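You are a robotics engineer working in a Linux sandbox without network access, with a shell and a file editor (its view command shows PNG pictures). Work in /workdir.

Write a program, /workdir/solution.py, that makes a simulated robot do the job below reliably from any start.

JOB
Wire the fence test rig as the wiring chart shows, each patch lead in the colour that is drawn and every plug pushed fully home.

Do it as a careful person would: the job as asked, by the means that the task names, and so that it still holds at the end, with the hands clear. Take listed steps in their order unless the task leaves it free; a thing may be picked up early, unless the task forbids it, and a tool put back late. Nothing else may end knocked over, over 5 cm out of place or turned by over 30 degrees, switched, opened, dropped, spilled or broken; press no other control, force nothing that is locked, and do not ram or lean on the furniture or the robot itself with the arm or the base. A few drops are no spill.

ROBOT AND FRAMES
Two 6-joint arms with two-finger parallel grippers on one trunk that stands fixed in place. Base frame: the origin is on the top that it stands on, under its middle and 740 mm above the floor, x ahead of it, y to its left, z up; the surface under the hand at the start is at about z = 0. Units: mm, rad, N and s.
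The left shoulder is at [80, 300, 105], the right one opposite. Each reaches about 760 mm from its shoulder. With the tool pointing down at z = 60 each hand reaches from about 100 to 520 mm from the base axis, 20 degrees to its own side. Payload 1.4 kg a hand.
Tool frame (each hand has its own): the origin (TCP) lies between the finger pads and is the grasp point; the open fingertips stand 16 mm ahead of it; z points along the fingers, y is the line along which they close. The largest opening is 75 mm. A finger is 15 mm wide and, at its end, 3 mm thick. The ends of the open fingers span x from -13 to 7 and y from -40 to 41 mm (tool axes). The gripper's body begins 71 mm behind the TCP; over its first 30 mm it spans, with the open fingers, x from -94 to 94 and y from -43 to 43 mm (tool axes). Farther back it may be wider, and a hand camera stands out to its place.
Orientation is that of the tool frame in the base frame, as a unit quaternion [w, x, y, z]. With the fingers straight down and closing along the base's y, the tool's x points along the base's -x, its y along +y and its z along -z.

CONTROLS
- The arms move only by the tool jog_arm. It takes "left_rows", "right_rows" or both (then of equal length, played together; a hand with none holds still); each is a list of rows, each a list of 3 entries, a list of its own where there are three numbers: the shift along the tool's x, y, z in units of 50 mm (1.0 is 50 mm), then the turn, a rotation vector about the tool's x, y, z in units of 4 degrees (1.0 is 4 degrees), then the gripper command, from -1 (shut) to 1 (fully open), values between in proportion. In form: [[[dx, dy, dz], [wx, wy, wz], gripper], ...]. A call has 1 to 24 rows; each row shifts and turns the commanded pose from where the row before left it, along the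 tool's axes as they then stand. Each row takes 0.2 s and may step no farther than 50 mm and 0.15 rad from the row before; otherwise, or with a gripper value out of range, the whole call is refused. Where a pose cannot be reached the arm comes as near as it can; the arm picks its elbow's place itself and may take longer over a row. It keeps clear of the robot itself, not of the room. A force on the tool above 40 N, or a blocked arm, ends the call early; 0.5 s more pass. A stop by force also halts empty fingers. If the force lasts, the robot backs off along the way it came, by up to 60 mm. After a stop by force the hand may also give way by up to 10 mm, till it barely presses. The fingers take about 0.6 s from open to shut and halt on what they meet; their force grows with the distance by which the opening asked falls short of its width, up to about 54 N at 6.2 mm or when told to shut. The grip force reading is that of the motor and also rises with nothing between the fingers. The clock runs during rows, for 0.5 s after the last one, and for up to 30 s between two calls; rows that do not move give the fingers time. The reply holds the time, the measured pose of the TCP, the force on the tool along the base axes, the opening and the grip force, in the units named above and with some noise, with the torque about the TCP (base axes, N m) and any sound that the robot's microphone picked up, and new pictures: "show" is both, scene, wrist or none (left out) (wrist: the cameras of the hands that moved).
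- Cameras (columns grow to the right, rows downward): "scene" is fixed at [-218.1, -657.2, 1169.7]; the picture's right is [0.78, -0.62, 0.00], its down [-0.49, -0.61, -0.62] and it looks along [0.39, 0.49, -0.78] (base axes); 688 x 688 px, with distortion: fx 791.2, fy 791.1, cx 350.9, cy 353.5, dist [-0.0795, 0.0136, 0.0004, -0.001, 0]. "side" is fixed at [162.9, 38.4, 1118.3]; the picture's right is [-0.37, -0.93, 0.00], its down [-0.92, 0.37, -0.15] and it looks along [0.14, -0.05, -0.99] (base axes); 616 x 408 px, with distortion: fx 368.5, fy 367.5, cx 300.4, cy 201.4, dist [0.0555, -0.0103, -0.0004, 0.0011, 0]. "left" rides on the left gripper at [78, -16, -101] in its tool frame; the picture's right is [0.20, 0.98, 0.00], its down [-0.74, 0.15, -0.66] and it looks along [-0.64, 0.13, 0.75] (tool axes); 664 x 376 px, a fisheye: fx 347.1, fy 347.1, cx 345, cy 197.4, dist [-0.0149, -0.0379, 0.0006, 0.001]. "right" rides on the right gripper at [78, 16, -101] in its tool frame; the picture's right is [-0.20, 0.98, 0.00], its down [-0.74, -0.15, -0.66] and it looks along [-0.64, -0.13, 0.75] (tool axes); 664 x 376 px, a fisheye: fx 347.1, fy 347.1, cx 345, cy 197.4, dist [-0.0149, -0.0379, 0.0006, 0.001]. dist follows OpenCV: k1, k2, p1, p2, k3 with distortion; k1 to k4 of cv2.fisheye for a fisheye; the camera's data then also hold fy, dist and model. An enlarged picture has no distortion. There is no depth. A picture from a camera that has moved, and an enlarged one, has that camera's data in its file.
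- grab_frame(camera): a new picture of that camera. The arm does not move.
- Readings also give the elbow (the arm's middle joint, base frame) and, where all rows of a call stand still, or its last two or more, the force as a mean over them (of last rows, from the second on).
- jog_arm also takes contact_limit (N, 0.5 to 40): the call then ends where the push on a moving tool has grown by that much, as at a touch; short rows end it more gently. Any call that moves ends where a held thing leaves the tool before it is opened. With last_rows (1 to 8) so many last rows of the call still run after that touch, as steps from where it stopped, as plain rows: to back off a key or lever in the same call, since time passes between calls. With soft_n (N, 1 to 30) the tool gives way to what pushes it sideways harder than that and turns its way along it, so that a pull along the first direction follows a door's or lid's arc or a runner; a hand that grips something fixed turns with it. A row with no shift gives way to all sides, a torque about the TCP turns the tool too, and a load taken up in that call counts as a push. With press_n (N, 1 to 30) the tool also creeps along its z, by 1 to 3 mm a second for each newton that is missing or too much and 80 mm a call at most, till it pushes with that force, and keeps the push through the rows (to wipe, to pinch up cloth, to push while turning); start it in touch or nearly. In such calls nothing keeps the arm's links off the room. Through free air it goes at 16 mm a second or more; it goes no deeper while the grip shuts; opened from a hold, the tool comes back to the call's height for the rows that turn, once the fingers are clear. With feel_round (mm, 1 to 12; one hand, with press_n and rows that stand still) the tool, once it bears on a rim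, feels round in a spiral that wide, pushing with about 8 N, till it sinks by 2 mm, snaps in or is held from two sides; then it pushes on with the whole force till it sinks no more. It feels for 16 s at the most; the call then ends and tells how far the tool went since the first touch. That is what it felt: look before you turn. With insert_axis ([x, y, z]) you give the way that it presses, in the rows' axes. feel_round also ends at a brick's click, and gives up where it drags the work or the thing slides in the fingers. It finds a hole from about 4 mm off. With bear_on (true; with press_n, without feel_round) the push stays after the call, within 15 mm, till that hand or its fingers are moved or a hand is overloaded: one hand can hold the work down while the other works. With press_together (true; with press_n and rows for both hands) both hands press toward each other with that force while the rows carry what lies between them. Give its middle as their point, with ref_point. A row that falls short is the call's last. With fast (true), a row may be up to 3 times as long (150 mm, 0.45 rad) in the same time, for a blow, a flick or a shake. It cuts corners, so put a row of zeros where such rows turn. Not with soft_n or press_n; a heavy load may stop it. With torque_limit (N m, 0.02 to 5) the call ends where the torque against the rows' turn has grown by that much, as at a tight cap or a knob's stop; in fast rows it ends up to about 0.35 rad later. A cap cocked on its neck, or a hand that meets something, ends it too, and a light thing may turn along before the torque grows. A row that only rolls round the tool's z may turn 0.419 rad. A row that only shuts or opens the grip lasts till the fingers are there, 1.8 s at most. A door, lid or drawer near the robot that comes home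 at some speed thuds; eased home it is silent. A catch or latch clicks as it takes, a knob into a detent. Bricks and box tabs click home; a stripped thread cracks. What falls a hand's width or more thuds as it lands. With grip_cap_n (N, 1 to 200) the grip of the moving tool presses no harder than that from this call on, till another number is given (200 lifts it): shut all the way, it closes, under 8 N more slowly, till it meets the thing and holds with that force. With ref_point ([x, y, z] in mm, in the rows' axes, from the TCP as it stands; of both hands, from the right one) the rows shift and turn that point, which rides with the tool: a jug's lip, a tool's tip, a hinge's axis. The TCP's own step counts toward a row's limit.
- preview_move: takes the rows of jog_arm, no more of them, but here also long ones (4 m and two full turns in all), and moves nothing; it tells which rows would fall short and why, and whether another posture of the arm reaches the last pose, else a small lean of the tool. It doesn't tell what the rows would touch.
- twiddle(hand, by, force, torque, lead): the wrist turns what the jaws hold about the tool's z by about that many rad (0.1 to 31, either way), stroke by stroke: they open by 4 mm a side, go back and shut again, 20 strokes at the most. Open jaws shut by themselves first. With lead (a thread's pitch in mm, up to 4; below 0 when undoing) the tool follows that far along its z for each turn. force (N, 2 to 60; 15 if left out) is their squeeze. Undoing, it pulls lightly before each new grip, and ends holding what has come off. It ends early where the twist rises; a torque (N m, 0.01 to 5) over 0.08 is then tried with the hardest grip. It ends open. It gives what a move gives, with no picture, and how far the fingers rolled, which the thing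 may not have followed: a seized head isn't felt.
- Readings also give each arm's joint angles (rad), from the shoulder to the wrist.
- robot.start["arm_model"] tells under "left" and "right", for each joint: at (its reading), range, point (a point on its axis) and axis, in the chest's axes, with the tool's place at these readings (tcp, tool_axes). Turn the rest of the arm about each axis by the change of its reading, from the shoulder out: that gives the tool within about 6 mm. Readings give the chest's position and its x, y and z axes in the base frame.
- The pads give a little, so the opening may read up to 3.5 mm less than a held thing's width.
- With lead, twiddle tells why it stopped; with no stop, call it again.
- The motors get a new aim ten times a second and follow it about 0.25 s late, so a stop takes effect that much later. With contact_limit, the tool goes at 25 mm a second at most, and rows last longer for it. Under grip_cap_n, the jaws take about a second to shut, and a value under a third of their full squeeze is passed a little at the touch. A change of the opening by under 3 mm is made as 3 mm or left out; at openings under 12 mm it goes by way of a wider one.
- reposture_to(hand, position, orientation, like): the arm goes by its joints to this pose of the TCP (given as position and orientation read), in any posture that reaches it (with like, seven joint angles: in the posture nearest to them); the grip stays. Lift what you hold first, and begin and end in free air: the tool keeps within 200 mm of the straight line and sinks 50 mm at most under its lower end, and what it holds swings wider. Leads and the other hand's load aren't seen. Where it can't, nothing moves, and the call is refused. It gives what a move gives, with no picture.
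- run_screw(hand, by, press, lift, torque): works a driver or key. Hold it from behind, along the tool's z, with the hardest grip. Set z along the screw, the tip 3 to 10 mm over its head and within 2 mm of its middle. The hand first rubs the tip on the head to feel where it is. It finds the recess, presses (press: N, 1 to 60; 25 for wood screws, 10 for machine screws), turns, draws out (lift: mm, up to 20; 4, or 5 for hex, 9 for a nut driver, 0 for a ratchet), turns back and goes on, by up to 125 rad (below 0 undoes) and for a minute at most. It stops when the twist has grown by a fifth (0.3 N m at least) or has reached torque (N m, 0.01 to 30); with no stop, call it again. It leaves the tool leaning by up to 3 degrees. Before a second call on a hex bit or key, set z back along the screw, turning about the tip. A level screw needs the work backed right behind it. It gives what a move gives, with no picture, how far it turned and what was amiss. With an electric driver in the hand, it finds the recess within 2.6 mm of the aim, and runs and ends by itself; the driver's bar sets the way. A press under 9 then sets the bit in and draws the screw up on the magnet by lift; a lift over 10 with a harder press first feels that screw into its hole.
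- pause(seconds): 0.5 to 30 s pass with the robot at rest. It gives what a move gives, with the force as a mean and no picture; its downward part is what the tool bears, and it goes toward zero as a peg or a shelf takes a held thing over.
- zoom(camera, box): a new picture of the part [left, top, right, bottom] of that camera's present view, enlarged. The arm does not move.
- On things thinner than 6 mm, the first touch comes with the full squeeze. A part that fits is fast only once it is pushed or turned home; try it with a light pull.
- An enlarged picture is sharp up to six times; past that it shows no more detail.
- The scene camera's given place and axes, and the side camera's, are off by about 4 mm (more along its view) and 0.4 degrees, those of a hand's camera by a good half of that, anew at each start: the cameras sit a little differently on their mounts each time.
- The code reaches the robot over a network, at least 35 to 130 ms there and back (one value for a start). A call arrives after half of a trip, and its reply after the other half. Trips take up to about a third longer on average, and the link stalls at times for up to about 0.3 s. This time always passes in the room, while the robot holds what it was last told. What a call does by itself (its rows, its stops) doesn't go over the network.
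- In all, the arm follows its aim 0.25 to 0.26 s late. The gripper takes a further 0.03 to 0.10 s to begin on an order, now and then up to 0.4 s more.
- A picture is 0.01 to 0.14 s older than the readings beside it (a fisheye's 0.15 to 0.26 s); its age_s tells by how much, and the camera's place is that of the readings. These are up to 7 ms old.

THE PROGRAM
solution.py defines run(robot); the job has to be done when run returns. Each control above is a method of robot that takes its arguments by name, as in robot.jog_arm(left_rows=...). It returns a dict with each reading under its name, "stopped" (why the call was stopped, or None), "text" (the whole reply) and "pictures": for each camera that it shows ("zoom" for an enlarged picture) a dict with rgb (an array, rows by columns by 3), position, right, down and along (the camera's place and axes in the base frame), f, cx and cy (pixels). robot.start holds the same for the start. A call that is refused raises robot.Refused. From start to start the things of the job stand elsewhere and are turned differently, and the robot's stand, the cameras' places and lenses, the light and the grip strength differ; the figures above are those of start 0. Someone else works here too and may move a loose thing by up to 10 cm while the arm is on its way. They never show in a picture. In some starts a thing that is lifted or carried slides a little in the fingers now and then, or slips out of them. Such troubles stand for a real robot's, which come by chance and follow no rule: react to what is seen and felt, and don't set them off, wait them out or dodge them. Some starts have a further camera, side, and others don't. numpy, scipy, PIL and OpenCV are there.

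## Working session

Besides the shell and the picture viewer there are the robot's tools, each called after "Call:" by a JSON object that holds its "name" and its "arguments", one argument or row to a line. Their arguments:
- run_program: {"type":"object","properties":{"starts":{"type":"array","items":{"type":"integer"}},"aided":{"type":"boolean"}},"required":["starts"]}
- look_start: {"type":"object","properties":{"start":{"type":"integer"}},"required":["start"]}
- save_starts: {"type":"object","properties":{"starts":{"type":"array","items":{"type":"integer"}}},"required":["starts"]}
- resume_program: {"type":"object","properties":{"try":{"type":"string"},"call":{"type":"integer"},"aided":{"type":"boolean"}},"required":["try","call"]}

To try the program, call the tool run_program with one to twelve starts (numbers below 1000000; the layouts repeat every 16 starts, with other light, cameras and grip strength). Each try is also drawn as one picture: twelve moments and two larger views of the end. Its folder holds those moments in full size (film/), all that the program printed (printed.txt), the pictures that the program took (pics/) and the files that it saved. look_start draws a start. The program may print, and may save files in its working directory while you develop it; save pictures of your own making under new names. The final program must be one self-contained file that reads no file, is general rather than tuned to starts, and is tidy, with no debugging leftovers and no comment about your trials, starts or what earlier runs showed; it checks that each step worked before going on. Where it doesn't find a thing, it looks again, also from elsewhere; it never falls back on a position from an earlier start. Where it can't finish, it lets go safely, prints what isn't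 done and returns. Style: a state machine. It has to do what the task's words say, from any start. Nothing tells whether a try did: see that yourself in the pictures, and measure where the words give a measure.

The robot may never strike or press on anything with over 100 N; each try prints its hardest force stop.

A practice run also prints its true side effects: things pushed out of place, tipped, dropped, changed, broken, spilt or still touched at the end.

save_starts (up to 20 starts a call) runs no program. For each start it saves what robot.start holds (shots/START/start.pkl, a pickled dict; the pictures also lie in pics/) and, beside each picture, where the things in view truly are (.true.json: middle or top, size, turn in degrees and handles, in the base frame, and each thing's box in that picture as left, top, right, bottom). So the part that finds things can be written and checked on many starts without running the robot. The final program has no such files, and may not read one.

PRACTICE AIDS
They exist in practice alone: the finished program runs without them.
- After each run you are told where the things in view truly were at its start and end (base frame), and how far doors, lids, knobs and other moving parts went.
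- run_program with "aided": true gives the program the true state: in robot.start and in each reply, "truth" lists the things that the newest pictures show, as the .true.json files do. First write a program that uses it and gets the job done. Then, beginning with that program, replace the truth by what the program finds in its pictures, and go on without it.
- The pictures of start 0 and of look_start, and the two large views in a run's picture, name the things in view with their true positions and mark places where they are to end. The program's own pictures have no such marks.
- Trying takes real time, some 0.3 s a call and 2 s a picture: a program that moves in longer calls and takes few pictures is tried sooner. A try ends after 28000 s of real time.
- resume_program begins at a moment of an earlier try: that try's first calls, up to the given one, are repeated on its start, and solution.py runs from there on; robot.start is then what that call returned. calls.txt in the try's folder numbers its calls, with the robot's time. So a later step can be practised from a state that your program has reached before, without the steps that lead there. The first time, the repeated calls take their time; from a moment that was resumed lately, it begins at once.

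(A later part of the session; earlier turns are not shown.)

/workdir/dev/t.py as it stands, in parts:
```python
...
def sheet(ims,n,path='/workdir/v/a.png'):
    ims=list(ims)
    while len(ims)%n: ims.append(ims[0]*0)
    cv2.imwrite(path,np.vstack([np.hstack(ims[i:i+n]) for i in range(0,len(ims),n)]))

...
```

```bash
cd /workdir; cat src/m3_bench.py; cat dev/t.py
```

```text
# ---------------------------------------------------------------- the bench and the leads on it

COLOURS = ('red', 'black', 'green', 'yellow')
PLUG_RADIUS, BODY_HALF, PIN_END, RELIEF_END = 7.5, 13.5, 28.5, 21.5  # from the middle of the plug's body
REST_HEIGHT = 6.9  # of a plug's axis when it lies on the bench
CABLE_LENGTH = 330.


class Plug:
    """A plug's pose: the middle of its body, and axes whose first one points along the pin."""

    def __init__(self, colour, position, axes, score=0.):
        self.colour, self.position, self.axes, self.score = colour, np.asarray(position, float), axes, score

    @property
    def heading(self):
        return math.atan2(self.axes[1, 0], self.axes[0, 0])

    def at(self, along):
        return self.position + along * self.axes[:, 0]


def arm_capsules(calibration, hand, q):
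    """An arm as capsules (end, end, radius): pedestal, upper arm, forearm, wrist, gripper, camera."""
    tcp, tool, _, points = calibration.chains[hand].links(q + calibration.error(hand, q))
    return [(points[0] * [1, 1, 0], points[1], 62.), (points[1], points[2], 52.), (points[2], points[3], 48.),
            (points[3], points[5], 55.), (points[5], tcp + tool @ [-35, 0, -70], 75.),
            (tcp + tool @ [-35, 0, -70], tcp, 45.), (tcp + tool @ [-20, 0, -115], tcp + tool @ [90, 0, -110], 35.)]


def segment_gap(a0, a1, b0, b1):
    """Least distance between segments (broadcasts over leading axes)."""
    u, v, w = a1 - a0, b1 - b0, a0 - b0
    uu, uv, vv, uw, vw = [(p * q).sum(-1) for p, q in ((u, u), (u, v), (v, v), (u, w), (v, w))]
    s = np.clip((uv * vw - vv * uw) / np.maximum(uu * vv - uv * uv, 1e-6), 0, 1)
    t = np.clip((uv * s + vw) / np.maximum(vv, 1e-6), 0, 1)
    s = np.clip((uv * t - uw) / np.maximum(uu, 1e-6), 0, 1)
    return np.linalg.norm(w + s[..., None] * u - t[..., None] * v, axis=-1)


def sight_blocked(calibration, view, points):
    """Whether a box or an arm (the camera's own hand aside) stands between a view and these points."""
    rig, blocked = calibration.rig, np.zeros(points.shape[:-1], bool)
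    origin = rig.to_rig(view.origin)
    rays = rig.to_rig(points) - origin + 1e-9
    for low, high in BOXES:
        near, far = (low - 3 - origin) / rays, (high + 3 - origin) / rays
        blocked |= np.minimum(near, far).max(-1) < np.minimum(np.maximum(near, far).min(-1), 1.)
    for hand in HANDS:
        for a, b, radius in arm_capsules(calibration, hand, view.postures[hand])[:3 if hand == view.hand else None]:
            blocked |= segment_gap(view.origin, points, a, b) < radius
    return blocked


def likeness(rgb):
    """How much each pixel looks like each colour of lead, from 0 to 1; rgb is 1 for the bare bench."""
    tints = colour_maps(rgb * 140.)
    maps = {colour: np.clip((tint - 0.2) / 0.6, 0, 1) for colour, tint in tints.items()}
    maps['red'] = maps['red'] * (1 - np.clip(tints['yellow'] - 0.4, 0, 1))
    maps['black'] = np.clip((0.74 - rgb.max(-1)) / 0.26, 0, 1) * (1 - np.maximum.reduce(list(maps.values())))
    return maps


class Bench:
    """The bench from above at 1 mm a cell, pieced together from views; the robot is at the bottom."""
    FAR, LEFT, SHAPE, HEIGHT = 560., 620., (512, 1240), 5.

    def __init__(self, calibration):
        self.calibration = calibration
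        self.rgb = np.ones(self.SHAPE + (3,), np.float32)
        self.quality = np.zeros(self.SHAPE, np.float32)
        self.maps = likeness(self.rgb)

    @classmethod
    def cell(cls, points):
        return np.stack([cls.LEFT - points[..., 1], cls.FAR - points[..., 0]], -1)

    @classmethod
    def grid(cls, step=1):
        rows, columns = np.mgrid[:cls.SHAPE[0] // step, :cls.SHAPE[1] // step] * step + (step - 1) / 2
        return np.stack([cls.FAR - rows, cls.LEFT - columns, np.full(rows.shape, cls.HEIGHT)], -1)

    def worth(self, view, step=4):
        """How well a view shows each coarse cell: 0 where hidden, more for near and steep."""
        points = self.grid(step)
        rays = points - view.origin
        distance = np.linalg.norm(rays, axis=-1)
        steepness = -rays[..., 2] / distance
        hidden = sample(view.hidden_by_hand(0.012).astype(np.float32), view.pixels(points), 1.) > 0
        hidden |= sight_blocked(self.calibration, view, points) | (steepness < 0.42) | ~view.shows(points, 4)
        return np.where(hidden, 0., steepness ** 2 * 300. / distance).astype(np.float32)

    def add(self, view):
        quality = cv2.resize(self.worth(view), self.SHAPE[::-1], interpolation=cv2.INTER_NEAREST)
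        valid = cv2.erode((quality > 0).astype(np.uint8), np.ones((3, 3), np.uint8))
        if valid.sum() < 5000:
            return
        rgb = sample(view.rgb, view.pixels(self.grid()))
        rgb /= np.median(rgb[valid > 0], 0)
        grey = cv2.resize(rgb.min(-1) * valid, None, fx=0.25, fy=0.25, interpolation=cv2.INTER_AREA)
        light = blur(cv2.morphologyEx(grey, cv2.MORPH_CLOSE, np.ones((11, 11), np.uint8)), 1.)
        rgb /= np.maximum(cv2.resize(light, self.SHAPE[::-1]), 0.45)[..., None]
        inside = np.minimum(cv2.distanceTransform(valid, cv2.DIST_L2, 3), 25.) / 25.
        quality = blur(quality, 3.) * inside
        better = quality > self.quality
        self.rgb[better], self.quality[better] = rgb[better], quality[better]
        self.maps = likeness(self.rgb)

    def value(self, colour, points):
        return sample(self.maps[colour], self.cell(points))

    def seen(self, points):
        return sample(self.quality, self.cell(points)) > 0

    def plugs(self, colour):
        """The plugs of one colour that lie about or stick in the sockets."""
        def patch(along, across):
            return np.array(list(itertools.product(along, across)), float)

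        parts = [(patch(np.arange(-11, 12, 2), (-5, -2.5, 0, 2.5, 5)), 1.),  # body
                 (patch(np.arange(-28, -15, 2), (-1.5, 0, 1.5)), 0.35),  # strain relief and cable
                 (patch(np.arange(-10, 11, 4), (-12, 12)), -0.3),  # beside the body
                 (patch((-21, -19, 19, 21), (-7, 7)), -0.3),  # off its corners
                 (patch((19, 21, 23, 26, 29, 32, 35), (-3, 0, 3)), -0.25)]  # round the bare pin
        thick = cv2.distanceTransform((blur(self.maps[colour], 1.) > 0.5).astype(np.uint8), cv2.DIST_L2, 5)
        rows, columns = np.nonzero((thick[::2, ::2] > 4.2) & (cv2.dilate(thick, np.ones((31, 31)))[::2, ::2] < 17))
        if not len(rows):
            return []
        places = np.stack([self.FAR - 2. * rows, self.LEFT - 2. * columns], 1)
        headings = np.radians(np.arange(0, 360, 7.5))
        spin = np.stack([np.stack([np.cos(headings), np.sin(headings)], 1),
                         np.stack([-np.sin(headings), np.cos(headings)], 1)], 1)

        def rate(at):
            return sum(weight * self.value(colour, at[:, None, None] + part @ spin).mean(-1) for part, weight in parts)

        scores = np.vstack([rate(places[k:k + 200]) for k in range(0, len(places), 200)])
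        found = []
        while scores.max() > 0.8 and len(found) < 16:
            index, way = np.unravel_index(scores.argmax(), scores.shape)
            near = (np.linalg.norm(places - places[index], axis=1) < 5)[:, None] & (
                np.abs(wrap(headings - headings[way])) < 0.3)
            weights = np.exp((scores - scores.max()) / 0.02) * near
            heading = np.angle((weights.sum(0) * np.exp(1j * headings)).sum())
            middle = weights.sum(1) @ places / weights.sum()
            found.append(Plug(colour, np.r_[middle, REST_HEIGHT], turn(UP * heading), float(scores.max())))
            local = (places - middle) @ spin[way].T
            scores[(np.abs(local[:, 0]) < 24) & (np.abs(local[:, 1]) < 11)] = 0
        return found

    def trace(self, colour, start, heading, goals, step=5., beam=400):
        """Follows a cable from a point. For each goal (point, heading on arrival) gives (cost, path) or None."""
        others = np.maximum.reduce([self.maps[c] for c in COLOURS if c != colour])
        width = cv2.distanceTransform((self.maps[colour] > 0.5).astype(np.uint8), cv2.DIST_L2, 3)
        price = 1 - np.clip(blur(self.maps[colour], 1.) * 1.25, 0, 1) + 0.04 * np.clip(width - 4, 0, 5)
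        price = np.minimum(price, 1 - 0.65 * cv2.dilate(others, np.ones((3, 3))))
        price = np.where(self.quality > 0, price, 0.3).astype(np.float32) * 2.5
        bends = np.radians([-24, -16, -10, -5, 0, 5, 10, 16, 24])
        paths, angle, bend = np.array(start, float)[None, None, :2], np.array([heading]), np.zeros(1)
        cost, results = np.zeros(1), [None] * len(goals)
        for count in range(1, int(1.2 * CABLE_LENGTH / step)):
            parent, choice = np.divmod(np.arange(len(cost) * len(bends)), len(bends))
            angle, smooth = angle[parent] + bends[choice], bend[parent]
            move = step * np.stack([np.cos(angle), np.sin(angle)], 1)
            ends = paths[parent, -1] + move
            cost = (cost[parent] + 2. * bends[choice] ** 2 + 4. * (bends[choice] - smooth) ** 2
                    + (sample(price, self.cell(ends), 1.) + sample(price, self.cell(ends - move / 2), 1.)) / 2)
            order = np.argsort(cost)
            state = np.round(np.c_[ends / 3., angle / 0.2]).astype(np.int64)[order] @ [1 << 24, 1 << 12, 1]
            keep = order[np.sort(np.unique(state, return_index=True)[1])[:beam]]
            paths = np.concatenate([paths[parent[keep]], ends[keep, None]], 1)
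            angle, cost, bend = angle[keep], cost[keep], (0.6 * smooth + 0.4 * bends[choice])[keep]
            for index, (point, arrival) in enumerate(goals):
                gap, skewed = np.linalg.norm(paths[:, -1] - point[:2], axis=1), np.abs(wrap(angle - arrival))
                total = cost + (gap / 4) ** 2 + (skewed / 0.4) ** 2 + ((count * step - CABLE_LENGTH) / 22) ** 2
                best = total.argmin()
                if gap[best] < 14 and (results[index] is None or total[best] < results[index][0]):
                    results[index] = (float(total[best]), paths[best])
        return results
import sys,pickle,glob,time
import numpy as np
np.set_printoptions(precision=2, suppress=True, linewidth=190)
for f in sorted(glob.glob('/workdir/src/m*.py')): exec(compile(open(f).read(),f,'exec'))
def load_views(run, st=None):
    L=pickle.load(open(run+'/log.pkl','rb'))
    if st is None: st=L[0][1]
    cal=Calibration(st); V=[]; last=st
    for t,r in L:
        if t=='start': continue
        if 'left_position' in r: last=r
        for k,c in (r.get('pictures') or {}).items():
            if c['position'][2]>500: continue
            h=min(HANDS,key=lambda h:abs(np.linalg.norm(np.array(c['position'])-last[h+'_position'])-129)+0.01*np.linalg.norm(np.array(c['position'])-last[h+'_position']-orientation(last,h)@cal.mounts[h][0])*100)
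            v=View(c,h,{k:read_joints(last,k,cal.chains[k]) for k in HANDS},last[h+'_gripper_width']); v.tag=t; v.truth=r.get('truth'); V.append(cal.place(v))
    return st,cal,V
def bgr(v): return np.clip(v.rgb[...,::-1],0,255).astype(np.uint8).copy()
def sheet(ims,n,path='/workdir/v/a.png'):
    ims=list(ims)
    while len(ims)%n: ims.append(ims[0]*0)
    cv2.imwrite(path,np.vstack([np.hstack(ims[i:i+n]) for i in range(0,len(ims),n)]))

def calib(cal,V):
    for v in V: cal.note(v,find_controller(v))
    cal.guess_rig(); cal.solve(1.5)
    for reach in (10,5,2):
        cal.sightings={}
        for v in V: cal.note(cal.place(v),measure_sockets(v,cal.rig,reach))
        m=cal.solve()
    for v in V: cal.place(v)
    return m
def showcal(cal):
    for h in HANDS:
        a=cal._arm(h); print('  ',h,np.degrees(a[:6]),np.degrees(a[6:9]),a[9:12],np.degrees(a[12:15]))
    print('  rig',cal.rig.origin,np.degrees(cal.rig.heading))
def top_image(b,plugs=(),leads=()):
    im=np.clip(b.rgb[...,::-1]*150,0,255).astype(np.uint8).copy(); im[b.quality==0]=(60,0,60)
    P=lambda p: tuple(int(round(x)) for x in Bench.cell(np.asarray(p)[:2]))
    for l in leads:
        for p in l: cv2.circle(im,P(p),1,(255,255,255),-1)
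    for p in plugs:
        cv2.arrowedLine(im,P(p.position),P(p.position+30*level(p.heading)),(255,255,0),1); cv2.putText(im,'%.2f'%p.score,P(p.position+[38,12,0]),0,0.35,(255,255,255),1)
    return im
```

```bash
cd /workdir; cat dev/base.py; echo ------; cat dev/model0.py | head -50; echo ------; cat dev/e12.py; echo -----; cat dev/b1.py; ls runs/003_start0/pics runs/004_start0/pics runs/013_start0/pics runs/007_start3/pics
```

```text
import math, pickle, time
import numpy as np, cv2
from scipy.spatial.transform import Rotation as Rot
np.set_printoptions(precision=2, suppress=True, linewidth=170)

def quat_R(q):
    return Rot.from_quat([q[1], q[2], q[3], q[0]]).as_matrix()
def R_quat(R):
    q = Rot.from_matrix(R).as_quat(); return [float(q[3]), float(q[0]), float(q[1]), float(q[2])]
def rv(R): return Rot.from_matrix(R).as_rotvec()
def Rv(v): return Rot.from_rotvec(v).as_matrix()
DOWN = np.diag([-1., 1., -1.])
def tool_R(yaw=0., tilt=0., roll=0.):
    "yaw about base z; tilt>0: fingers point forward; degrees"
    return Rv([0, 0, math.radians(yaw)]) @ Rv([math.radians(roll),0,0]) @ Rv([0, -math.radians(tilt), 0]) @ DOWN

class Bot:
    def __init__(s, robot):
        s.r = robot; s.last = robot.start; s.grip = {'left': 1., 'right': 1.}; s.log = []
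        s.cmd = {h: s.pose(h) for h in ('left', 'right')}
    def pose(s, h):
        return np.array(s.last[h + '_position'], float), quat_R(s.last[h + '_orientation'])
    def keep(s, tag, rep):
        if 'left_position' in rep: s.last = rep
        s.log.append((tag, rep)); return rep
    def rows(s, h, p, R, g, n):
        p0, R0 = s.cmd[h]; w = rv(R0.T @ R) / n; out = []; Rk = R0
        for k in range(n):
            out.append([list(map(float, Rk.T @ (p - p0) / n / 50)), list(map(float, np.degrees(w) / 4)), float(g)]); Rk = Rk @ Rv(w)
        return out
    def move(s, step=30., hold=0, tag='', show='none', **kw):
        tg = {h: kw.pop(h) for h in ('left', 'right') if h in kw}; n = 1
        for h, t in tg.items():
            p0, R0 = s.cmd[h]
            n = max(n, math.ceil(np.linalg.norm(np.array(t[0]) - p0) / step), math.ceil(np.linalg.norm(rv(R0.T @ t[1])) / 0.12))
        n = min(n, 24 - hold); a = {}
        for h, t in tg.items():
            if len(t) > 2: s.grip[h] = t[2]
            a[h + '_rows'] = s.rows(h, np.array(t[0], float), t[1], s.grip[h], n) + [[[0, 0, 0], [0, 0, 0], s.grip[h]]] * hold
        rep = s.keep(tag, s.r.jog_arm(show=show, **a, **kw))
        for h, t in tg.items():
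            s.cmd[h] = (np.array(t[0], float), t[1]); p, R = s.pose(h)
            print(tag, h, 't', rep['time'], 'cmd', np.array(t[0]), 'err', p - t[0], 'rot', np.degrees(rv(R @ t[1].T)), 'F', rep[h + '_contact_force'], 'w', rep[h + '_gripper_width'], rep[h+'_grip_force'], rep['stopped'])
        return rep
    def grab(s, cam, tag=''):
        return s.keep(tag, s.r.grab_frame(camera=cam))
    def zoom(s, cam, box, tag=''):
        return s.keep(tag, s.r.zoom(camera=cam, box=[float(b) for b in box]))
    def save(s):
        pickle.dump(s.log, open('log.pkl', 'wb'))

def project(c, P):
    P = np.atleast_2d(np.asarray(P, float)) - c['position']
    x, y, z = P @ c['right'], P @ c['down'], P @ c['along']
    d = c.get('dist')
    if d is None or c.get('model') is None: u, v = x / z, y / z
    elif c['model'] == 'fisheye':
        r = np.hypot(x, y) + 1e-12; t = np.arctan2(r, z); t2 = t * t
        td = t * (1 + t2 * (d[0] + t2 * (d[1] + t2 * (d[2] + t2 * d[3])))); u, v = x / r * td, y / r * td
    else:
        a, b = x / z, y / z; r2 = a * a + b * b; k = 1 + r2 * (d[0] + r2 * (d[1] + r2 * d[4]))
        u = a * k + 2 * d[2] * a * b + d[3] * (r2 + 2 * a * a); v = b * k + d[2] * (r2 + 2 * b * b) + 2 * d[3] * a * b
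    return np.stack([c['f'] * u + c['cx'], c.get('fy', c['f']) * v + c['cy']], 1)

def axis_R(a, t):
    K = np.array([[0, -a[2], a[1]], [a[2], 0, -a[0]], [-a[1], a[0], 0]])
    return np.eye(3) + math.sin(t) * K + (1 - math.cos(t)) * K @ K
class Kin:
    J = [0, 1, 3, 4, 5, 6]
    def __init__(s, start, h):
        m = start['arm_model'][h]; o = np.array([0, 0, 105.])
        s.at = np.array(m['at'])[s.J]; s.lim = np.array(m['range'])[s.J]
        s.pt = np.array(m['point'])[s.J] + o; ax = np.array(m['axis'])[s.J]; s.ax = ax / np.linalg.norm(ax, axis=1)[:, None]
        s.p0 = np.array(m['tcp']) + o; s.R0 = Rot.from_matrix(np.array(m['tool_axes']).T).as_matrix()
    def fk(s, q, jac=False):
        R = np.eye(3); t = np.zeros(3); A = []; P = []
        for i in range(6):
            A.append(R @ s.ax[i]); P.append(R @ s.pt[i] + t)
            Ri = axis_R(s.ax[i], q[i] - s.at[i]); t = t + R @ (s.pt[i] - Ri @ s.pt[i]); R = R @ Ri
        p = R @ s.p0 + t; Rt = R @ s.R0
        if not jac: return p, Rt
        A = np.array(A); P = np.array(P)
        return p, Rt, np.vstack([np.cross(A, p - P).T, A.T]), P
    def ik(s, p, R, q=None):
        q = np.array(s.at if q is None else q, float); W = np.array([1, 1, 1, 200, 200, 200.])
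        for it in range(40):
            pc, Rc, Jm, _ = s.fk(q, True); e = np.r_[p - pc, rv(R @ Rc.T)] * W
            if np.linalg.norm(e) < 0.02: break
            Jw = Jm * W[:, None]; d = np.linalg.solve(Jw.T @ Jw + 25 * np.eye(6), Jw.T @ e)
            q = q + d * min(1, 0.4 / np.abs(d).max())
        mar = min((q - s.lim[:, 0]).min(), (s.lim[:, 1] - q).min())
        return q, (mar if np.linalg.norm(e) < 0.5 else -9)

def goto(b, h, p, R, g=None, **kw):
    b.cmd[h] = b.pose(h) if kw.pop('sync', False) else b.cmd[h]
    return b.move(**{h: (p, R) if g is None else (p, R, g)}, **kw)

KP = np.array([80, 80, 80, 10, 10, 10.])
class JArm:
    def __init__(s, b, h, start):
        s.b = b; s.h = h; s.k = Kin(start, h); s.qc = s.k.ik(*b.cmd[h], s.q())[0]
    def q(s):
        q = np.array(s.b.last[s.h + '_joint angles'])[Kin.J]; p, R, J, _ = s.k.fk(q, True); A = J[:3]
        return q + A.T @ np.linalg.solve(A @ A.T + 1e4 * np.eye(3), np.array(s.b.last[s.h + '_position']) - p)
    def send(s, qs, g=None, **kw):
        if g is not None: s.b.grip[s.h] = g
        p0, R0 = s.k.fk(s.qc); rows = []
        for q in qs:
            p, R = s.k.fk(q); rows.append([list(map(float, R0.T @ (p - p0) / 50)), list(map(float, np.degrees(rv(R0.T @ R)) / 4)), float(s.b.grip[s.h])]); p0, R0 = p, R
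        r = s.b.keep('j', s.b.r.jog_arm(**{s.h + '_rows': rows}, show='none', **kw)); s.qc = np.array(qs[-1]); s.b.cmd[s.h] = (p0, R0)
        if r['stopped']: print('STOP', r['stopped'])
        return r
    def ramp(s, q, n, hold=0, **kw):
        return s.send([s.qc + (q - s.qc) * (k + 1) / n for k in range(n)] + [q] * hold, **kw)
------
ST0 = {'arm_model': {'left': {'at': [0.00908, 0.07749, 0.0, 1.70449, 1.37741, 1.56469, 0.0096], 'range': [[-2.58309, 3.01942], [-1.53589, 2.05949], [0.0, 0.0], [0.03491, 3.05433], [-1.53589, 1.53589], [0.03491, 3.10669], [-2.05949, 2.05949]], 'point': [[60.0, 300.0, -40.9], [80.0, 299.8, 0.0], [80.0, 299.8, 0.0], [100.5, 299.6, 263.2], [352.6, 297.3, 270.5], [390.8, 297.0, 195.8], [350.6, 297.2, 161.3]], 'axis': [[0.0, 0.0, -1.0], [0.009, 1.0, 0.0], [0.0, 0.0, 0.0], [0.009, 1.0, 0.0], [0.009, 1.0, 0.0], [0.9998, -0.009, -0.0179], [0.0179, 0.006, 0.9998]], 'slides': [False, False, False, False, False, False, False], 'tcp': [304.3, 296.3, 31.1], 'tool_axes': [[-0.9998, -0.0006, 0.0179], [-0.0007, 1.0, -0.0059], [-0.0179, -0.006, -0.9998]]}, 'right': {'at': [0.00785, 0.4585, 0.0, 1.28194, 1.43187, 1.56626, 0.00908], 'range': [[-2.58309, 3.01942], [-1.53589, 2.05949], [0.0, 0.0], [0.03491, 3.05433], [-1.53589, 1.53589], [0.03491, 3.10669], [-2.05949, 2.05949]], 'point': [[60.0, -300.0, -40.9], [80.0, -299.8, 0.0], [80.0, -299.8, 0.0], [196.8, -298.9, 236.8], [448.5, -296.9, 254.5], [485.7, -296.7, 179.4], [445.1, -296.8, 145.3]], 'axis': [[0.0, 0.0, 1.0], [-0.0079, 1.0, 0.0], [0.0, 0.0, 0.0], [-0.0079, 1.0, 0.0], [-0.0079, 1.0, 0.0], [-0.9995, -0.0078, 0.0307], [-0.0308, 0.0042, -0.9995]], 'slides': [False, False, False, False, False, False, False], 'tcp': [397.1, -296.2, 15.7], 'tool_axes': [[-0.9995, 0.0012, 0.0308], [0.0013, 1.0, 0.0042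], [-0.0308, 0.0042, -0.9995]]}}}
------
D = np.array([4, 11, 7, 10, 8, 6.]) / 1000
def run(robot):
    robot.start = robot.pause(seconds=0.5)
    b = Bot(robot); b.grip['left'] = -1
    b.cmd['left'] = (np.array([386.27, 56.18, 43.04]), Rv(np.radians([0.01, -0.11, 0.21])) @ b.pose('left')[1])
    def look(tag):
        r = b.zoom('right', [360, 180, 430, 250], tag)
        return [(t['centre'], t['yaw'], t['tilt']) for t in r['truth'] if t['name'] == 'black plug'][-1]
    try:
        p0, R0 = b.pose('left'); a = JArm(b, 'left', ST0); tt = R0.T @ [38, 0, -9]; hole = p0 + R0 @ tt + [2.1, 2.2, -0.5]
        def tip():
            p, R = b.pose('left'); return p + R @ tt - hole
        def Q(d): return a.k.ik(hole + d - R0 @ tt, R0, a.q())[0]
        def FF(q, F):
            p, R, J, _ = a.k.fk(q, True); f = np.array([F, 0, 0.])
            return (J[:3].T @ f / 1000 + J[3:].T @ np.cross(R @ tt / 1000, f)) / KP
        def path(pts, Fs, q_prev):
            out = []
            for d, F in zip(pts, Fs):
                q = Q(d); out.append(q + bias + D * np.tanh((q - q_prev) / 0.0004) + FF(q, F)); q_prev = q
            return out
        c = np.zeros(3); qa = Q(c + [-5, 0, 0]); bias = np.zeros(6); F = 2.
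        for it in range(3):
            a.send([qa + bias + D * 1.2 * (-1) ** (k + it) * (2.0 - 1.2 * k / 7) for k in range(8)] + [qa + bias]); e = a.q() - qa; bias -= e * (0.8 if it == 0 else 0.4); print('settle', tip(), e * 1000, bias * 1000)
        pts = [c + [-2, 0, 0], c + [0, 0, 0], c + [1, 0, 0]] + [c + [1, 0, 0] + (0.7 + 2.8 * k / 20) * np.array([0, np.cos(k * 0.9), np.sin(k * 0.9)]) for k in range(21)]
        r = a.send(path(pts, [0, 0, F / 2] + [F] * 21, qa)); t2 = tip(); print('spiral', t2, look('in'))
        q = Q([10, t2[1], t2[2]])
        for f in (4, 8, 12, 15, 18, 21, 24, 27, 30):
            r = a.ramp(q + bias + FF(q, f), 2, hold=2)
            print(f, tip(), np.degrees(rv(b.pose('left')[1] @ R0.T)), r['left_mean force'], r.get('heard'), look('push'))
            if r.get('heard'): break
        if r['stopped']: a.qc = a.q()
        b.zoom('left', [290, 95, 410, 215], 'own')
        q = Q([15, t2[1], t2[2]])
        r = a.ramp(q + bias, 6, hold=2); print('relax', tip(), np.degrees(rv(b.pose('left')[1] @ R0.T)), r['left_mean force'], look('relax'))
        b.zoom('left', [290, 95, 410, 215], 'own')
        q = Q([10, t2[1], t2[2]])
        r = a.ramp(q + bias + FF(q, -3), 3, hold=2); print('pull', tip(), r['left_mean force'], look('pull'))
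        q = Q([15, t2[1], t2[2]]); a.ramp(q + bias, 3)
        r = a.send([a.qc] * 2, g=-0.35); print('open', tip(), r['left_gripper_width'], look('open'))
        b.zoom('left', [290, 95, 410, 215], 'own')
        r = a.ramp(Q([5, 0, 30]), 3); print('up', tip(), look('up'))
        b.zoom('left', [260, 95, 440, 275], 'own')
        r = a.ramp(Q([-30, 0, 80]), 3); b.grab('left', 'own')
    finally:
        b.save()
-----
exec(open('/workdir/dev/t.py').read())
ims=[]
for s in (3,7,11,13):
    st,cal,V=load_views('runs/007_start%d'%s); print(s,calib(cal,V)); showcal(cal)
    t0=time.time(); b=Bench(cal)
    for v in V:
        if v.tag.startswith('map'): b.add(v)
    t1=time.time(); plugs=[p for c in COLOURS for p in b.plugs(c)]; t2=time.time(); leads=[]
    for p in plugs:
        o=[k for k in plugs if k.colour==p.colour and k is not p]
        r=b.trace(p.colour,p.at(-RELIEF_END),p.heading+math.pi,[(k.at(-RELIEF_END),k.heading) for k in o])
        r=sorted([x for x in r if x],key=lambda x:x[0]); print('    ',p.colour,p.position,'%.2f'%p.score,[(round(x[0],1),5*len(x[1])-5) for x in r])
        if r: leads.append(r[0][1])
    print('  times',t1-t0,t2-t1,time.time()-t2)
    for t in st['truth']:
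        if 'plug' in t['name']:
            p=min(plugs,key=lambda p:np.linalg.norm(p.at(3.5)-t['centre'])); print('    err',t['centre'],p.at(3.5)-t['centre'],'%.1f'%(np.degrees(wrap(p.heading-np.radians(t['yaw']+90)))))
    ims.append(top_image(b,plugs,leads))
sheet(ims[:2],1); sheet(ims[2:],1,'v/b.png')
runs/003_start0/pics:
000_left.json
000_left.png
000_right.json
000_right.png
000_scene.json
000_scene.png
000_side.json
000_side.png
003_zoom.json
003_zoom.png
004_zoom.json
004_zoom.png
007_zoom.json
007_zoom.png
008_zoom.json
008_zoom.png
010_zoom.json
010_zoom.png
011_zoom.json
011_zoom.png
013_zoom.json
013_zoom.png
014_zoom.json
014_zoom.png
017_zoom.json
017_zoom.png
018_zoom.json
018_zoom.png
020_zoom.json
020_zoom.png
022_zoom.json
022_zoom.png
025_zoom.json
025_zoom.png
027_zoom.json
027_zoom.png
030_zoom.json
030_zoom.png
032_zoom.json
032_zoom.png
034_zoom.json
034_zoom.png
037_zoom.json
037_zoom.png
039_zoom.json
039_zoom.png
041_zoom.json
041_zoom.png
045_zoom.json
045_zoom.png
046_zoom.json
046_zoom.png
048_zoom.json
048_zoom.png
049_zoom.json
049_zoom.png
052_zoom.json
052_zoom.png
053_zoom.json
053_zoom.png
055_zoom.json
055_zoom.png
056_zoom.json
056_zoom.png
058_zoom.json
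058_zoom.png
059_zoom.json
059_zoom.png
062_zoom.json
062_zoom.png
064_zoom.json
064_zoom.png
066_zoom.json
066_zoom.png
069_zoom.json
069_zoom.png
071_zoom.json
071_zoom.png
073_zoom.json
073_zoom.png
076_zoom.json
076_zoom.png
078_zoom.json
078_zoom.png
080_zoom.json
080_zoom.png
083_zoom.json
083_zoom.png
087_zoom.json
087_zoom.png
090_zoom.json
090_zoom.png
092_zoom.json
092_zoom.png
094_zoom.json
094_zoom.png
096_zoom.json
096_zoom.png
098_zoom.json
098_zoom.png
100_zoom.json
100_zoom.png
103_zoom.json
103_zoom.png
105_zoom.json
105_zoom.png
107_zoom.json
107_zoom.png
109_zoom.json
109_zoom.png
124_zoom.json
124_zoom.png
126_zoom.json
126_zoom.png
128_zoom.json
128_zoom.png
130_zoom.json
130_zoom.png
132_zoom.json
132_zoom.png
135_zoom.json
135_zoom.png
137_zoom.json
137_zoom.png
139_zoom.json
139_zoom.png
141_zoom.json
141_zoom.png
143_zoom.json
143_zoom.png
145_zoom.json
145_zoom.png
148_zoom.json
148_zoom.png
150_zoom.json
150_zoom.png
153_zoom.json
153_zoom.png

runs/004_start0/pics:
000_left.json
000_left.png
000_right.json
000_right.png
000_scene.json
000_scene.png
000_side.json
000_side.png
005_zoom.json
005_zoom.png
006_zoom.json
006_zoom.png
010_zoom.json
010_zoom.png
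011_zoom.json
011_zoom.png
016_zoom.json
016_zoom.png
017_zoom.json
017_zoom.png
019_zoom.json
019_zoom.png
020_zoom.json
020_zoom.png
023_zoom.json
023_zoom.png
025_zoom.json
025_zoom.png
027_zoom.json
027_zoom.png
028_zoom.json
028_zoom.png
034_zoom.json
034_zoom.png
035_zoom.json
035_zoom.png
041_zoom.json
041_zoom.png
042_zoom.json
042_zoom.png

runs/007_start3/pics:
000_left.json
000_left.png
000_right.json
000_right.png
000_scene.json
000_scene.png
000_side.json
000_side.png
003_zoom.json
003_zoom.png
004_zoom.json
004_zoom.png
006_zoom.json
006_zoom.png
007_zoom.json
007_zoom.png
010_zoom.json
010_zoom.png
011_zoom.json
011_zoom.png
013_zoom.json
013_zoom.png
014_zoom.json
014_zoom.png
016_zoom.json
016_zoom.png
017_zoom.json
017_zoom.png
018_zoom.json
018_zoom.png
019_zoom.json
019_zoom.png
022_left.json
022_left.png
023_right.json
023_right.png
025_left.json
025_left.png
026_right.json
026_right.png
028_left.json
028_left.png
029_right.json
029_right.png
031_left.json
031_left.png
032_right.json
032_right.png
035_left.json
035_left.png
036_right.json
036_right.png
038_left.json
038_left.png
039_right.json
039_right.png

runs/013_start0/pics:
044_zoom.json
044_zoom.png
052_zoom.json
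052_zoom.png
054_zoom.json
054_zoom.png
056_zoom.json
056_zoom.png
058_zoom.json
058_zoom.png
061_zoom.json
061_zoom.png
063_zoom.json
063_zoom.png
064_zoom.json
064_zoom.png
066_zoom.json
066_zoom.png
067_zoom.json
067_zoom.png
070_zoom.json
070_zoom.png
073_zoom.json
073_zoom.png
074_zoom.json
074_zoom.png
076_zoom.json
076_zoom.png
077_zoom.json
077_zoom.png
079_left.json
079_left.png
```

View /workdir/start0/pics/000_scene.png

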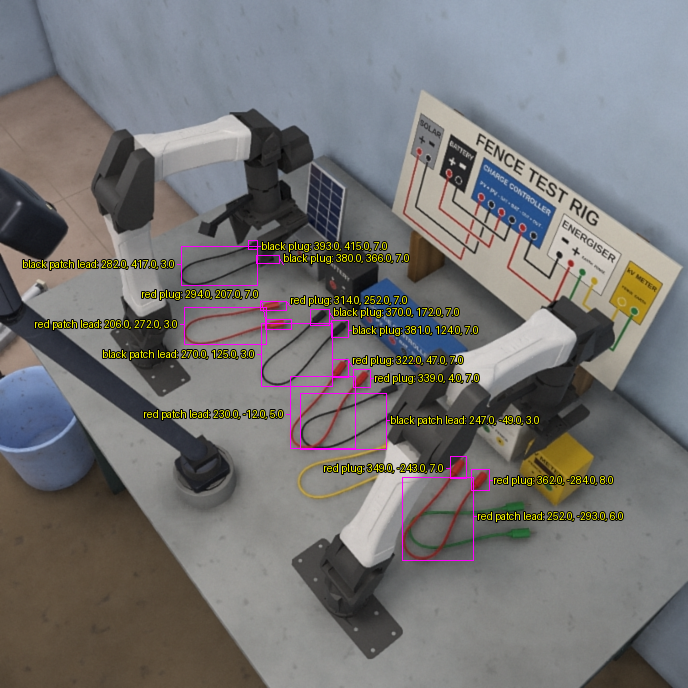

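View /workdir/start0/pics/000_side.png

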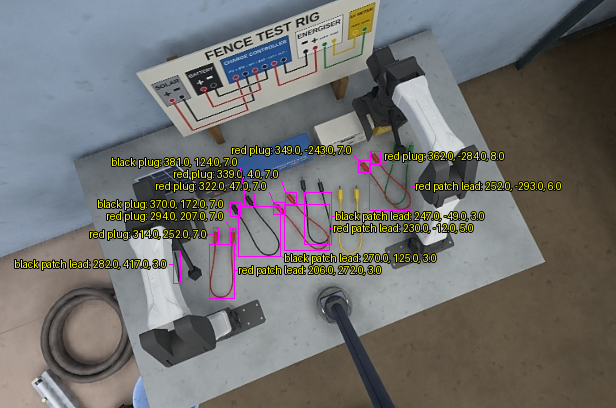

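```bash
cd /workdir; time python dev/b1.py 2>&1 | grep -v err | head -90
```

```text
3 0.9378315638606565
   left [-1.03  0.13 -0.5  -0.55 -0.5   1.05] [0.13 0.08 0.03] [ 5.81 -1.1  -7.15] [-0.03 -0.18 -0.01]
   right [ 0.71 -0.05 -0.37 -2.81 -0.68 -4.25] [0.35 0.06 0.1 ] [ 1.   -1.18 -4.67] [ 0.14  0.01 -0.04]
  rig [475.94 366.05   0.  ] 0.7727062414714635
     red [ 291.81 -182.11    6.9 ] 1.35 []
     red [ 297.46 -131.68    6.9 ] 1.35 []
     red [361.92 304.64   6.9 ] 1.34 [(4.3, 355)]
     red [436.17  40.55   6.9 ] 1.33 [(3.3, 355)]
     red [435.77  90.73   6.9 ] 1.33 [(4.0, 355)]
     red [371.21 256.28   6.9 ] 1.31 [(3.9, 350)]
     black [339.4  28.4   6.9] 1.34 [(10.2, 355)]
     black [380.32 209.69   6.9 ] 1.34 [(4.3, 355)]
     black [376.32 158.93   6.9 ] 1.33 [(4.6, 355)]
     black [457.69 474.16   6.9 ] 1.32 [(4.9, 360)]
     black [486.33 433.29   6.9 ] 1.31 [(4.4, 360)]
     black [343.41  80.92   6.9 ] 1.28 [(9.4, 355)]
     black [ 397.6  -610.56    6.9 ] 0.92 []
     green [ 341.58 -285.72    6.9 ] 1.34 [(3.3, 355)]
     green [ 368.85 -328.09    6.9 ] 1.31 [(3.5, 355)]
     yellow [ 408.37 -146.28    6.9 ] 1.34 [(5.6, 350)]
     yellow [ 382.88 -102.74    6.9 ] 1.32 [(4.8, 350)]
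  times 3.268648147583008 0.23356413841247559 2.1021480560302734
7 0.9984466381444761
   left [ 0.33  0.17 -0.14  2.41  0.62 -2.23] [0.17 0.06 0.18] [ 1.03 -2.24 -4.31] [ 0.1  -0.2   0.06]
   right [ 0.54  0.54 -0.48  2.84  0.74 -2.04] [0.18 0.03 0.09] [-1.22  2.65 -1.76] [ 0.22  0.01 -0.07]
  rig [413.   413.22   0.  ] -0.055537865253425224
     red [290.1  307.12   6.9 ] 1.35 []
     red [345.06  94.61   6.9 ] 1.35 [(4.8, 355)]
     red [350.15 144.73   6.9 ] 1.34 [(5.2, 355)]
     red [273.7  352.77   6.9 ] 1.34 [(14.0, 345)]
     red [ 288.4  -209.68    6.9 ] 1.34 [(5.5, 350)]
     red [ 305.13 -160.48    6.9 ] 1.32 [(5.8, 350)]
     black [372.24 357.87   6.9 ] 1.33 [(9.5, 355)]
     black [230.31 198.94   6.9 ] 1.33 [(16.5, 335)]
     black [371.67 307.59   6.9 ] 1.32 [(9.8, 355)]
     black [362.83  45.15   6.9 ] 1.30 [(4.7, 355)]
     black [298.56 250.32   6.9 ] 1.29 []
     black [350.95  -4.62   6.9 ] 1.28 [(5.4, 355)]
     black [447.8  340.21   6.9 ] 1.20 []
     black [ 361.99 -591.89    6.9 ] 0.91 []
     green [ 370.65 -311.66    6.9 ] 1.35 [(3.6, 355)]
     green [ 363.13 -261.26    6.9 ] 1.34 [(3.3, 355)]
     yellow [ 360.42 -101.34    6.9 ] 1.35 [(4.9, 350)]
     yellow [344.86 -52.51   6.9 ] 1.34 [(5.0, 355)]
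  times 3.117288589477539 0.19552087783813477 1.552537202835083
11 0.8408227856470364
   left [-1.9   0.5   0.3   6.99  1.78 -0.54] [0.15 0.03 0.24] [ 0.63 -3.22  2.67] [-0.24  0.11  0.05]
   right [ 3.37  0.08 -0.27  0.17  0.73 -0.48] [0.23 0.07 0.06] [ 1.64  1.86 -5.76] [-0.01 -0.17 -0.03]
  rig [445.11 233.16   0.  ] 3.0572649950866326
     red [329.7  132.53   6.9 ] 1.35 [(4.9, 355)]
     red [392.78 -42.68   6.9 ] 1.35 [(3.8, 355)]
     red [ 419.79 -347.48    6.9 ] 1.34 [(6.4, 350)]
     red [ 412.85 -396.37    6.9 ] 1.34 [(5.8, 350)]
     red [397.13 -92.84   6.9 ] 1.34 [(3.5, 355)]
     red [331.6  158.63   6.9 ] 1.32 [(4.5, 355)]
     black [ 377.17 -142.12    6.9 ] 1.33 [(4.2, 355)]
     black [320.76  68.24   6.9 ] 1.32 [(10.0, 355)]
     black [ 369.88 -191.86    6.9 ] 1.29 [(3.7, 355)]
     black [316.47  18.09   6.9 ] 1.28 [(9.6, 355)]
     black [310.59 264.22   6.9 ] 1.26 [(9.2, 355), (37.3, 385)]
     black [334.58 219.82   6.9 ] 1.25 [(8.6, 355), (23.6, 360)]
     black [144.91 535.79   6.9 ] 1.12 []
     black [311.57 210.     6.9 ] 1.04 [(135.7, 120)]
     black [167.24 548.03   6.9 ] 1.03 [(151.1, 85), (157.5, 65)]
     black [104.05 535.57   6.9 ] 1.02 []
     black [ 83.11 521.03   6.9 ] 0.89 [(122.4, 105), (154.9, 75)]
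     green [ 305.13 -448.64    6.9 ] 1.35 [(3.0, 350)]
     green [ 333.88 -485.57    6.9 ] 1.35 [(3.2, 350)]
     yellow [ 389.86 -273.22    6.9 ] 1.35 [(4.3, 355)]
     yellow [ 364.19 -227.81    6.9 ] 1.33 [(4.4, 355)]
  times 3.3188374042510986 0.2288646697998047 1.7856793403625488
13 0.8410954445515029
   left [ 0.48  0.29 -0.36  0.95 -1.25  0.96] [0.25 0.04 0.11] [ 4.36  1.72 -6.68] [-0.05 -0.18 -0.04]
   right [-1.49  0.52 -0.06  2.8  -1.95  0.73] [0.24 0.08 0.12] [-1.32 -3.38 -5.28] [-0.15 -0.14  0.05]
  rig [419.23 206.68   0.  ] -0.897258329608517
     red [ 326.43 -400.15    6.9 ] 1.35 [(6.6, 350)]
     red [303.76 -34.37   6.9 ] 1.35 []
     red [297.04 -84.59   6.9 ] 1.35 [(26.4, 340)]
     red [229.76  34.41   6.9 ] 1.35 []
     red [236.52  90.55   6.9 ] 1.34 []
     red [ 345.84 -353.92    6.9 ] 1.34 [(6.6, 350)]
     black [ 318.99 -193.78    6.9 ] 1.32 [(3.8, 350)]
     black [257.78 271.16   6.9 ] 1.32 [(13.8, 350)]
     black [ 314.11 -141.84    6.9 ] 1.32 [(4.4, 350)]
     black [341.97  17.49   6.9 ] 1.30 [(5.8, 355)]
     black [358.71  66.21   6.9 ] 1.30 [(6.3, 355)]
     black [285.79 229.95   6.9 ] 1.30 []
     black [122.77 533.8    6.9 ] 1.06 []
     black [188.71 542.03   6.9 ] 1.02 [(77.6, 310), (80.9, 260)]
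     black [ 99.93 520.47   6.9 ] 0.94 [(94.6, 390), (102.8, 335)]
real	0m40.157s
user	0m39.976s
sys	0m1.276s
```

View /workdir/v/a.png

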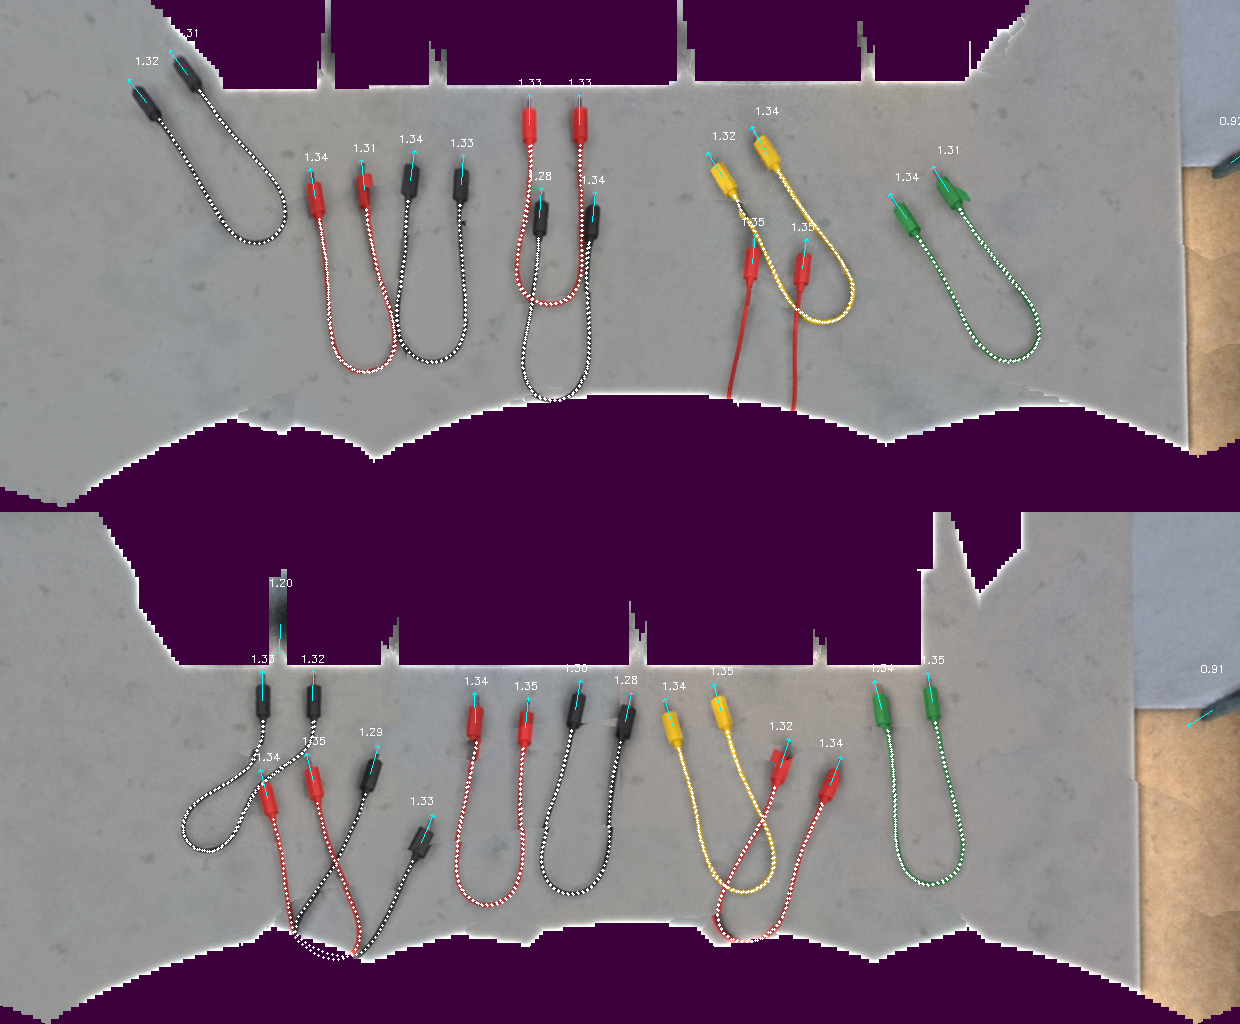

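```bash
cd /workdir; cat dev/e4.py | head -60; python - <<'E'
exec(open('/workdir/dev/t.py').read())
L=pickle.load(open('runs/004_start0/log.pkl','rb'))
for t,r in L:
    print(t, r.get('time'), r.get('left_position'), r.get('left_gripper_width'), {k:(c['rgb'].shape,round(c['f'])) for k,c in (r.get('pictures') or {}).items()})
E
```

```text
def run(robot):
    robot.start = robot.pause(seconds=0.5)
    b = Bot(robot); b.grip['left'] = -1
    b.cmd['left'] = (np.array([386.27, 56.18, 43.04]), Rv(np.radians([0.01, -0.11, 0.21])) @ b.pose('left')[1])
    def look(tag):
        r = b.zoom('right', [360, 180, 430, 250], tag)
        print([(t['centre'], t['yaw'], t['tilt']) for t in r['truth'] if t['name'] == 'black plug'][-1])
    try:
        p, R = b.cmd['left']; p = p + [0, 0, -2]
        for k in range(14):
            p = p + [3, 0, 0]
            r = goto(b, 'left', p, R, tag='push', step=3, hold=3)
            print('     ', b.pose('left')[0], r['left_mean force'], r['left_torque'], r['left_joint angles'], r.get('sound'))
            if k % 2: look('push')
        print(r['text'])
    finally:
        b.save()
up 1.4 [300.7, 298.8, 151.2] 75.1 {}
over 3.8 [364.1, 124.9, 57.2] 34.0 {}
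watch 7.0 [364.2, 124.8, 57.3] 34.0 {}
over None None None {'zoom': ((664, 664, 3), 1842)}
over None None None {'zoom': ((664, 664, 3), 1058)}
down 8.7 [366.9, 122.5, 29.8] 34.0 {}
fix 9.5 [365.4, 125.5, 24.9] 34.0 {}
fix 10.2 [365.7, 126.6, 23.5] 34.0 {}
down None None None {'zoom': ((664, 664, 3), 1842)}
down None None None {'zoom': ((664, 664, 3), 1058)}
down 11.4 [367.7, 123.9, 21.7] 34.0 {}
fix 12.2 [364.6, 126.4, 15.5] 34.0 {}
fix 12.9 [364.8, 126.2, 15.5] 34.0 {}
down None None None {'zoom': ((664, 664, 3), 1842)}
down None None None {'zoom': ((664, 664, 3), 1058)}
down 14.2 [364.7, 126.1, 15.2] 34.0 {}
down None None None {'zoom': ((664, 664, 3), 1842)}
down None None None {'zoom': ((664, 664, 3), 1058)}
down 15.5 [364.8, 126.0, 15.3] 34.0 {}
shut 17.1 [365.6, 125.4, 15.4] 13.5 {}
shut None None None {'zoom': ((664, 664, 3), 1842)}
shut None None None {'zoom': ((664, 664, 3), 1058)}
lift 19.1 [363.7, 126.9, 49.3] 13.5 {}
lift None None None {'zoom': ((664, 664, 3), 1842)}
lift None None None {'zoom': ((664, 664, 3), 1058)}
front 21.2 [363.5, 62.4, 43.3] 13.5 {}
fix 21.9 [363.3, 59.0, 43.4] 13.5 {}
fix 22.7 [365.4, 56.7, 44.8] 13.5 {}
watch 24.1 [365.4, 56.6, 44.8] 13.5 {}
front None None None {'zoom': ((664, 664, 3), 1842)}
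front None None None {'zoom': ((664, 664, 3), 1058)}
near 26.0 [382.2, 60.3, 43.7] 13.5 {}
fix 26.9 [383.3, 59.2, 43.2] 13.5 {}
fix 27.7 [382.9, 58.4, 43.1] 13.5 {}
fix 28.7 [384.3, 57.1, 43.9] 13.5 {}
near None None None {'zoom': ((664, 664, 3), 1842)}
near None None None {'zoom': ((664, 664, 3), 1058)}
```

```bash
cd /workdir; python - <<'E'
exec(open('/workdir/dev/t.py').read())
ims=[cv2.resize(cv2.imread('runs/004_start0/pics/%03d_zoom.png'%k),(440,440),interpolation=cv2.INTER_AREA) for k in (5,10,16,23,27,34,41)]+[cv2.resize(cv2.imread('runs/013_start0/pics/%03d_zoom.png'%k),(440,440),interpolation=cv2.INTER_AREA) for k in (64,74)]
sheet(ims,3)
E
cat runs/004_start0/pics/041_zoom.json; cat runs/004_start0/pics/000_left.json
```

```text
{"position": [259.8, 41.1, 71.7], "right": [-0.1583, 0.9799, -0.1211], "down": [0.1552, 0.1459, 0.977], "along": [0.9751, 0.1359, -0.1752], "f": 1841.6, "cx": 303.5, "cy": 568.4, "age_s": 0.178}{"position": [227.3, 281.3, 237.8], "right": [-0.2045, 0.9789, -0.0025], "down": [0.751, 0.1586, 0.6409], "along": [0.6278, 0.1292, -0.7676], "f": 347.1, "cx": 345.0, "cy": 197.4, "fy": 347.1, "dist": [-0.0149, -0.0379, 0.0006, 0.001], "model": "fisheye", "age_s": 0.155}
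```

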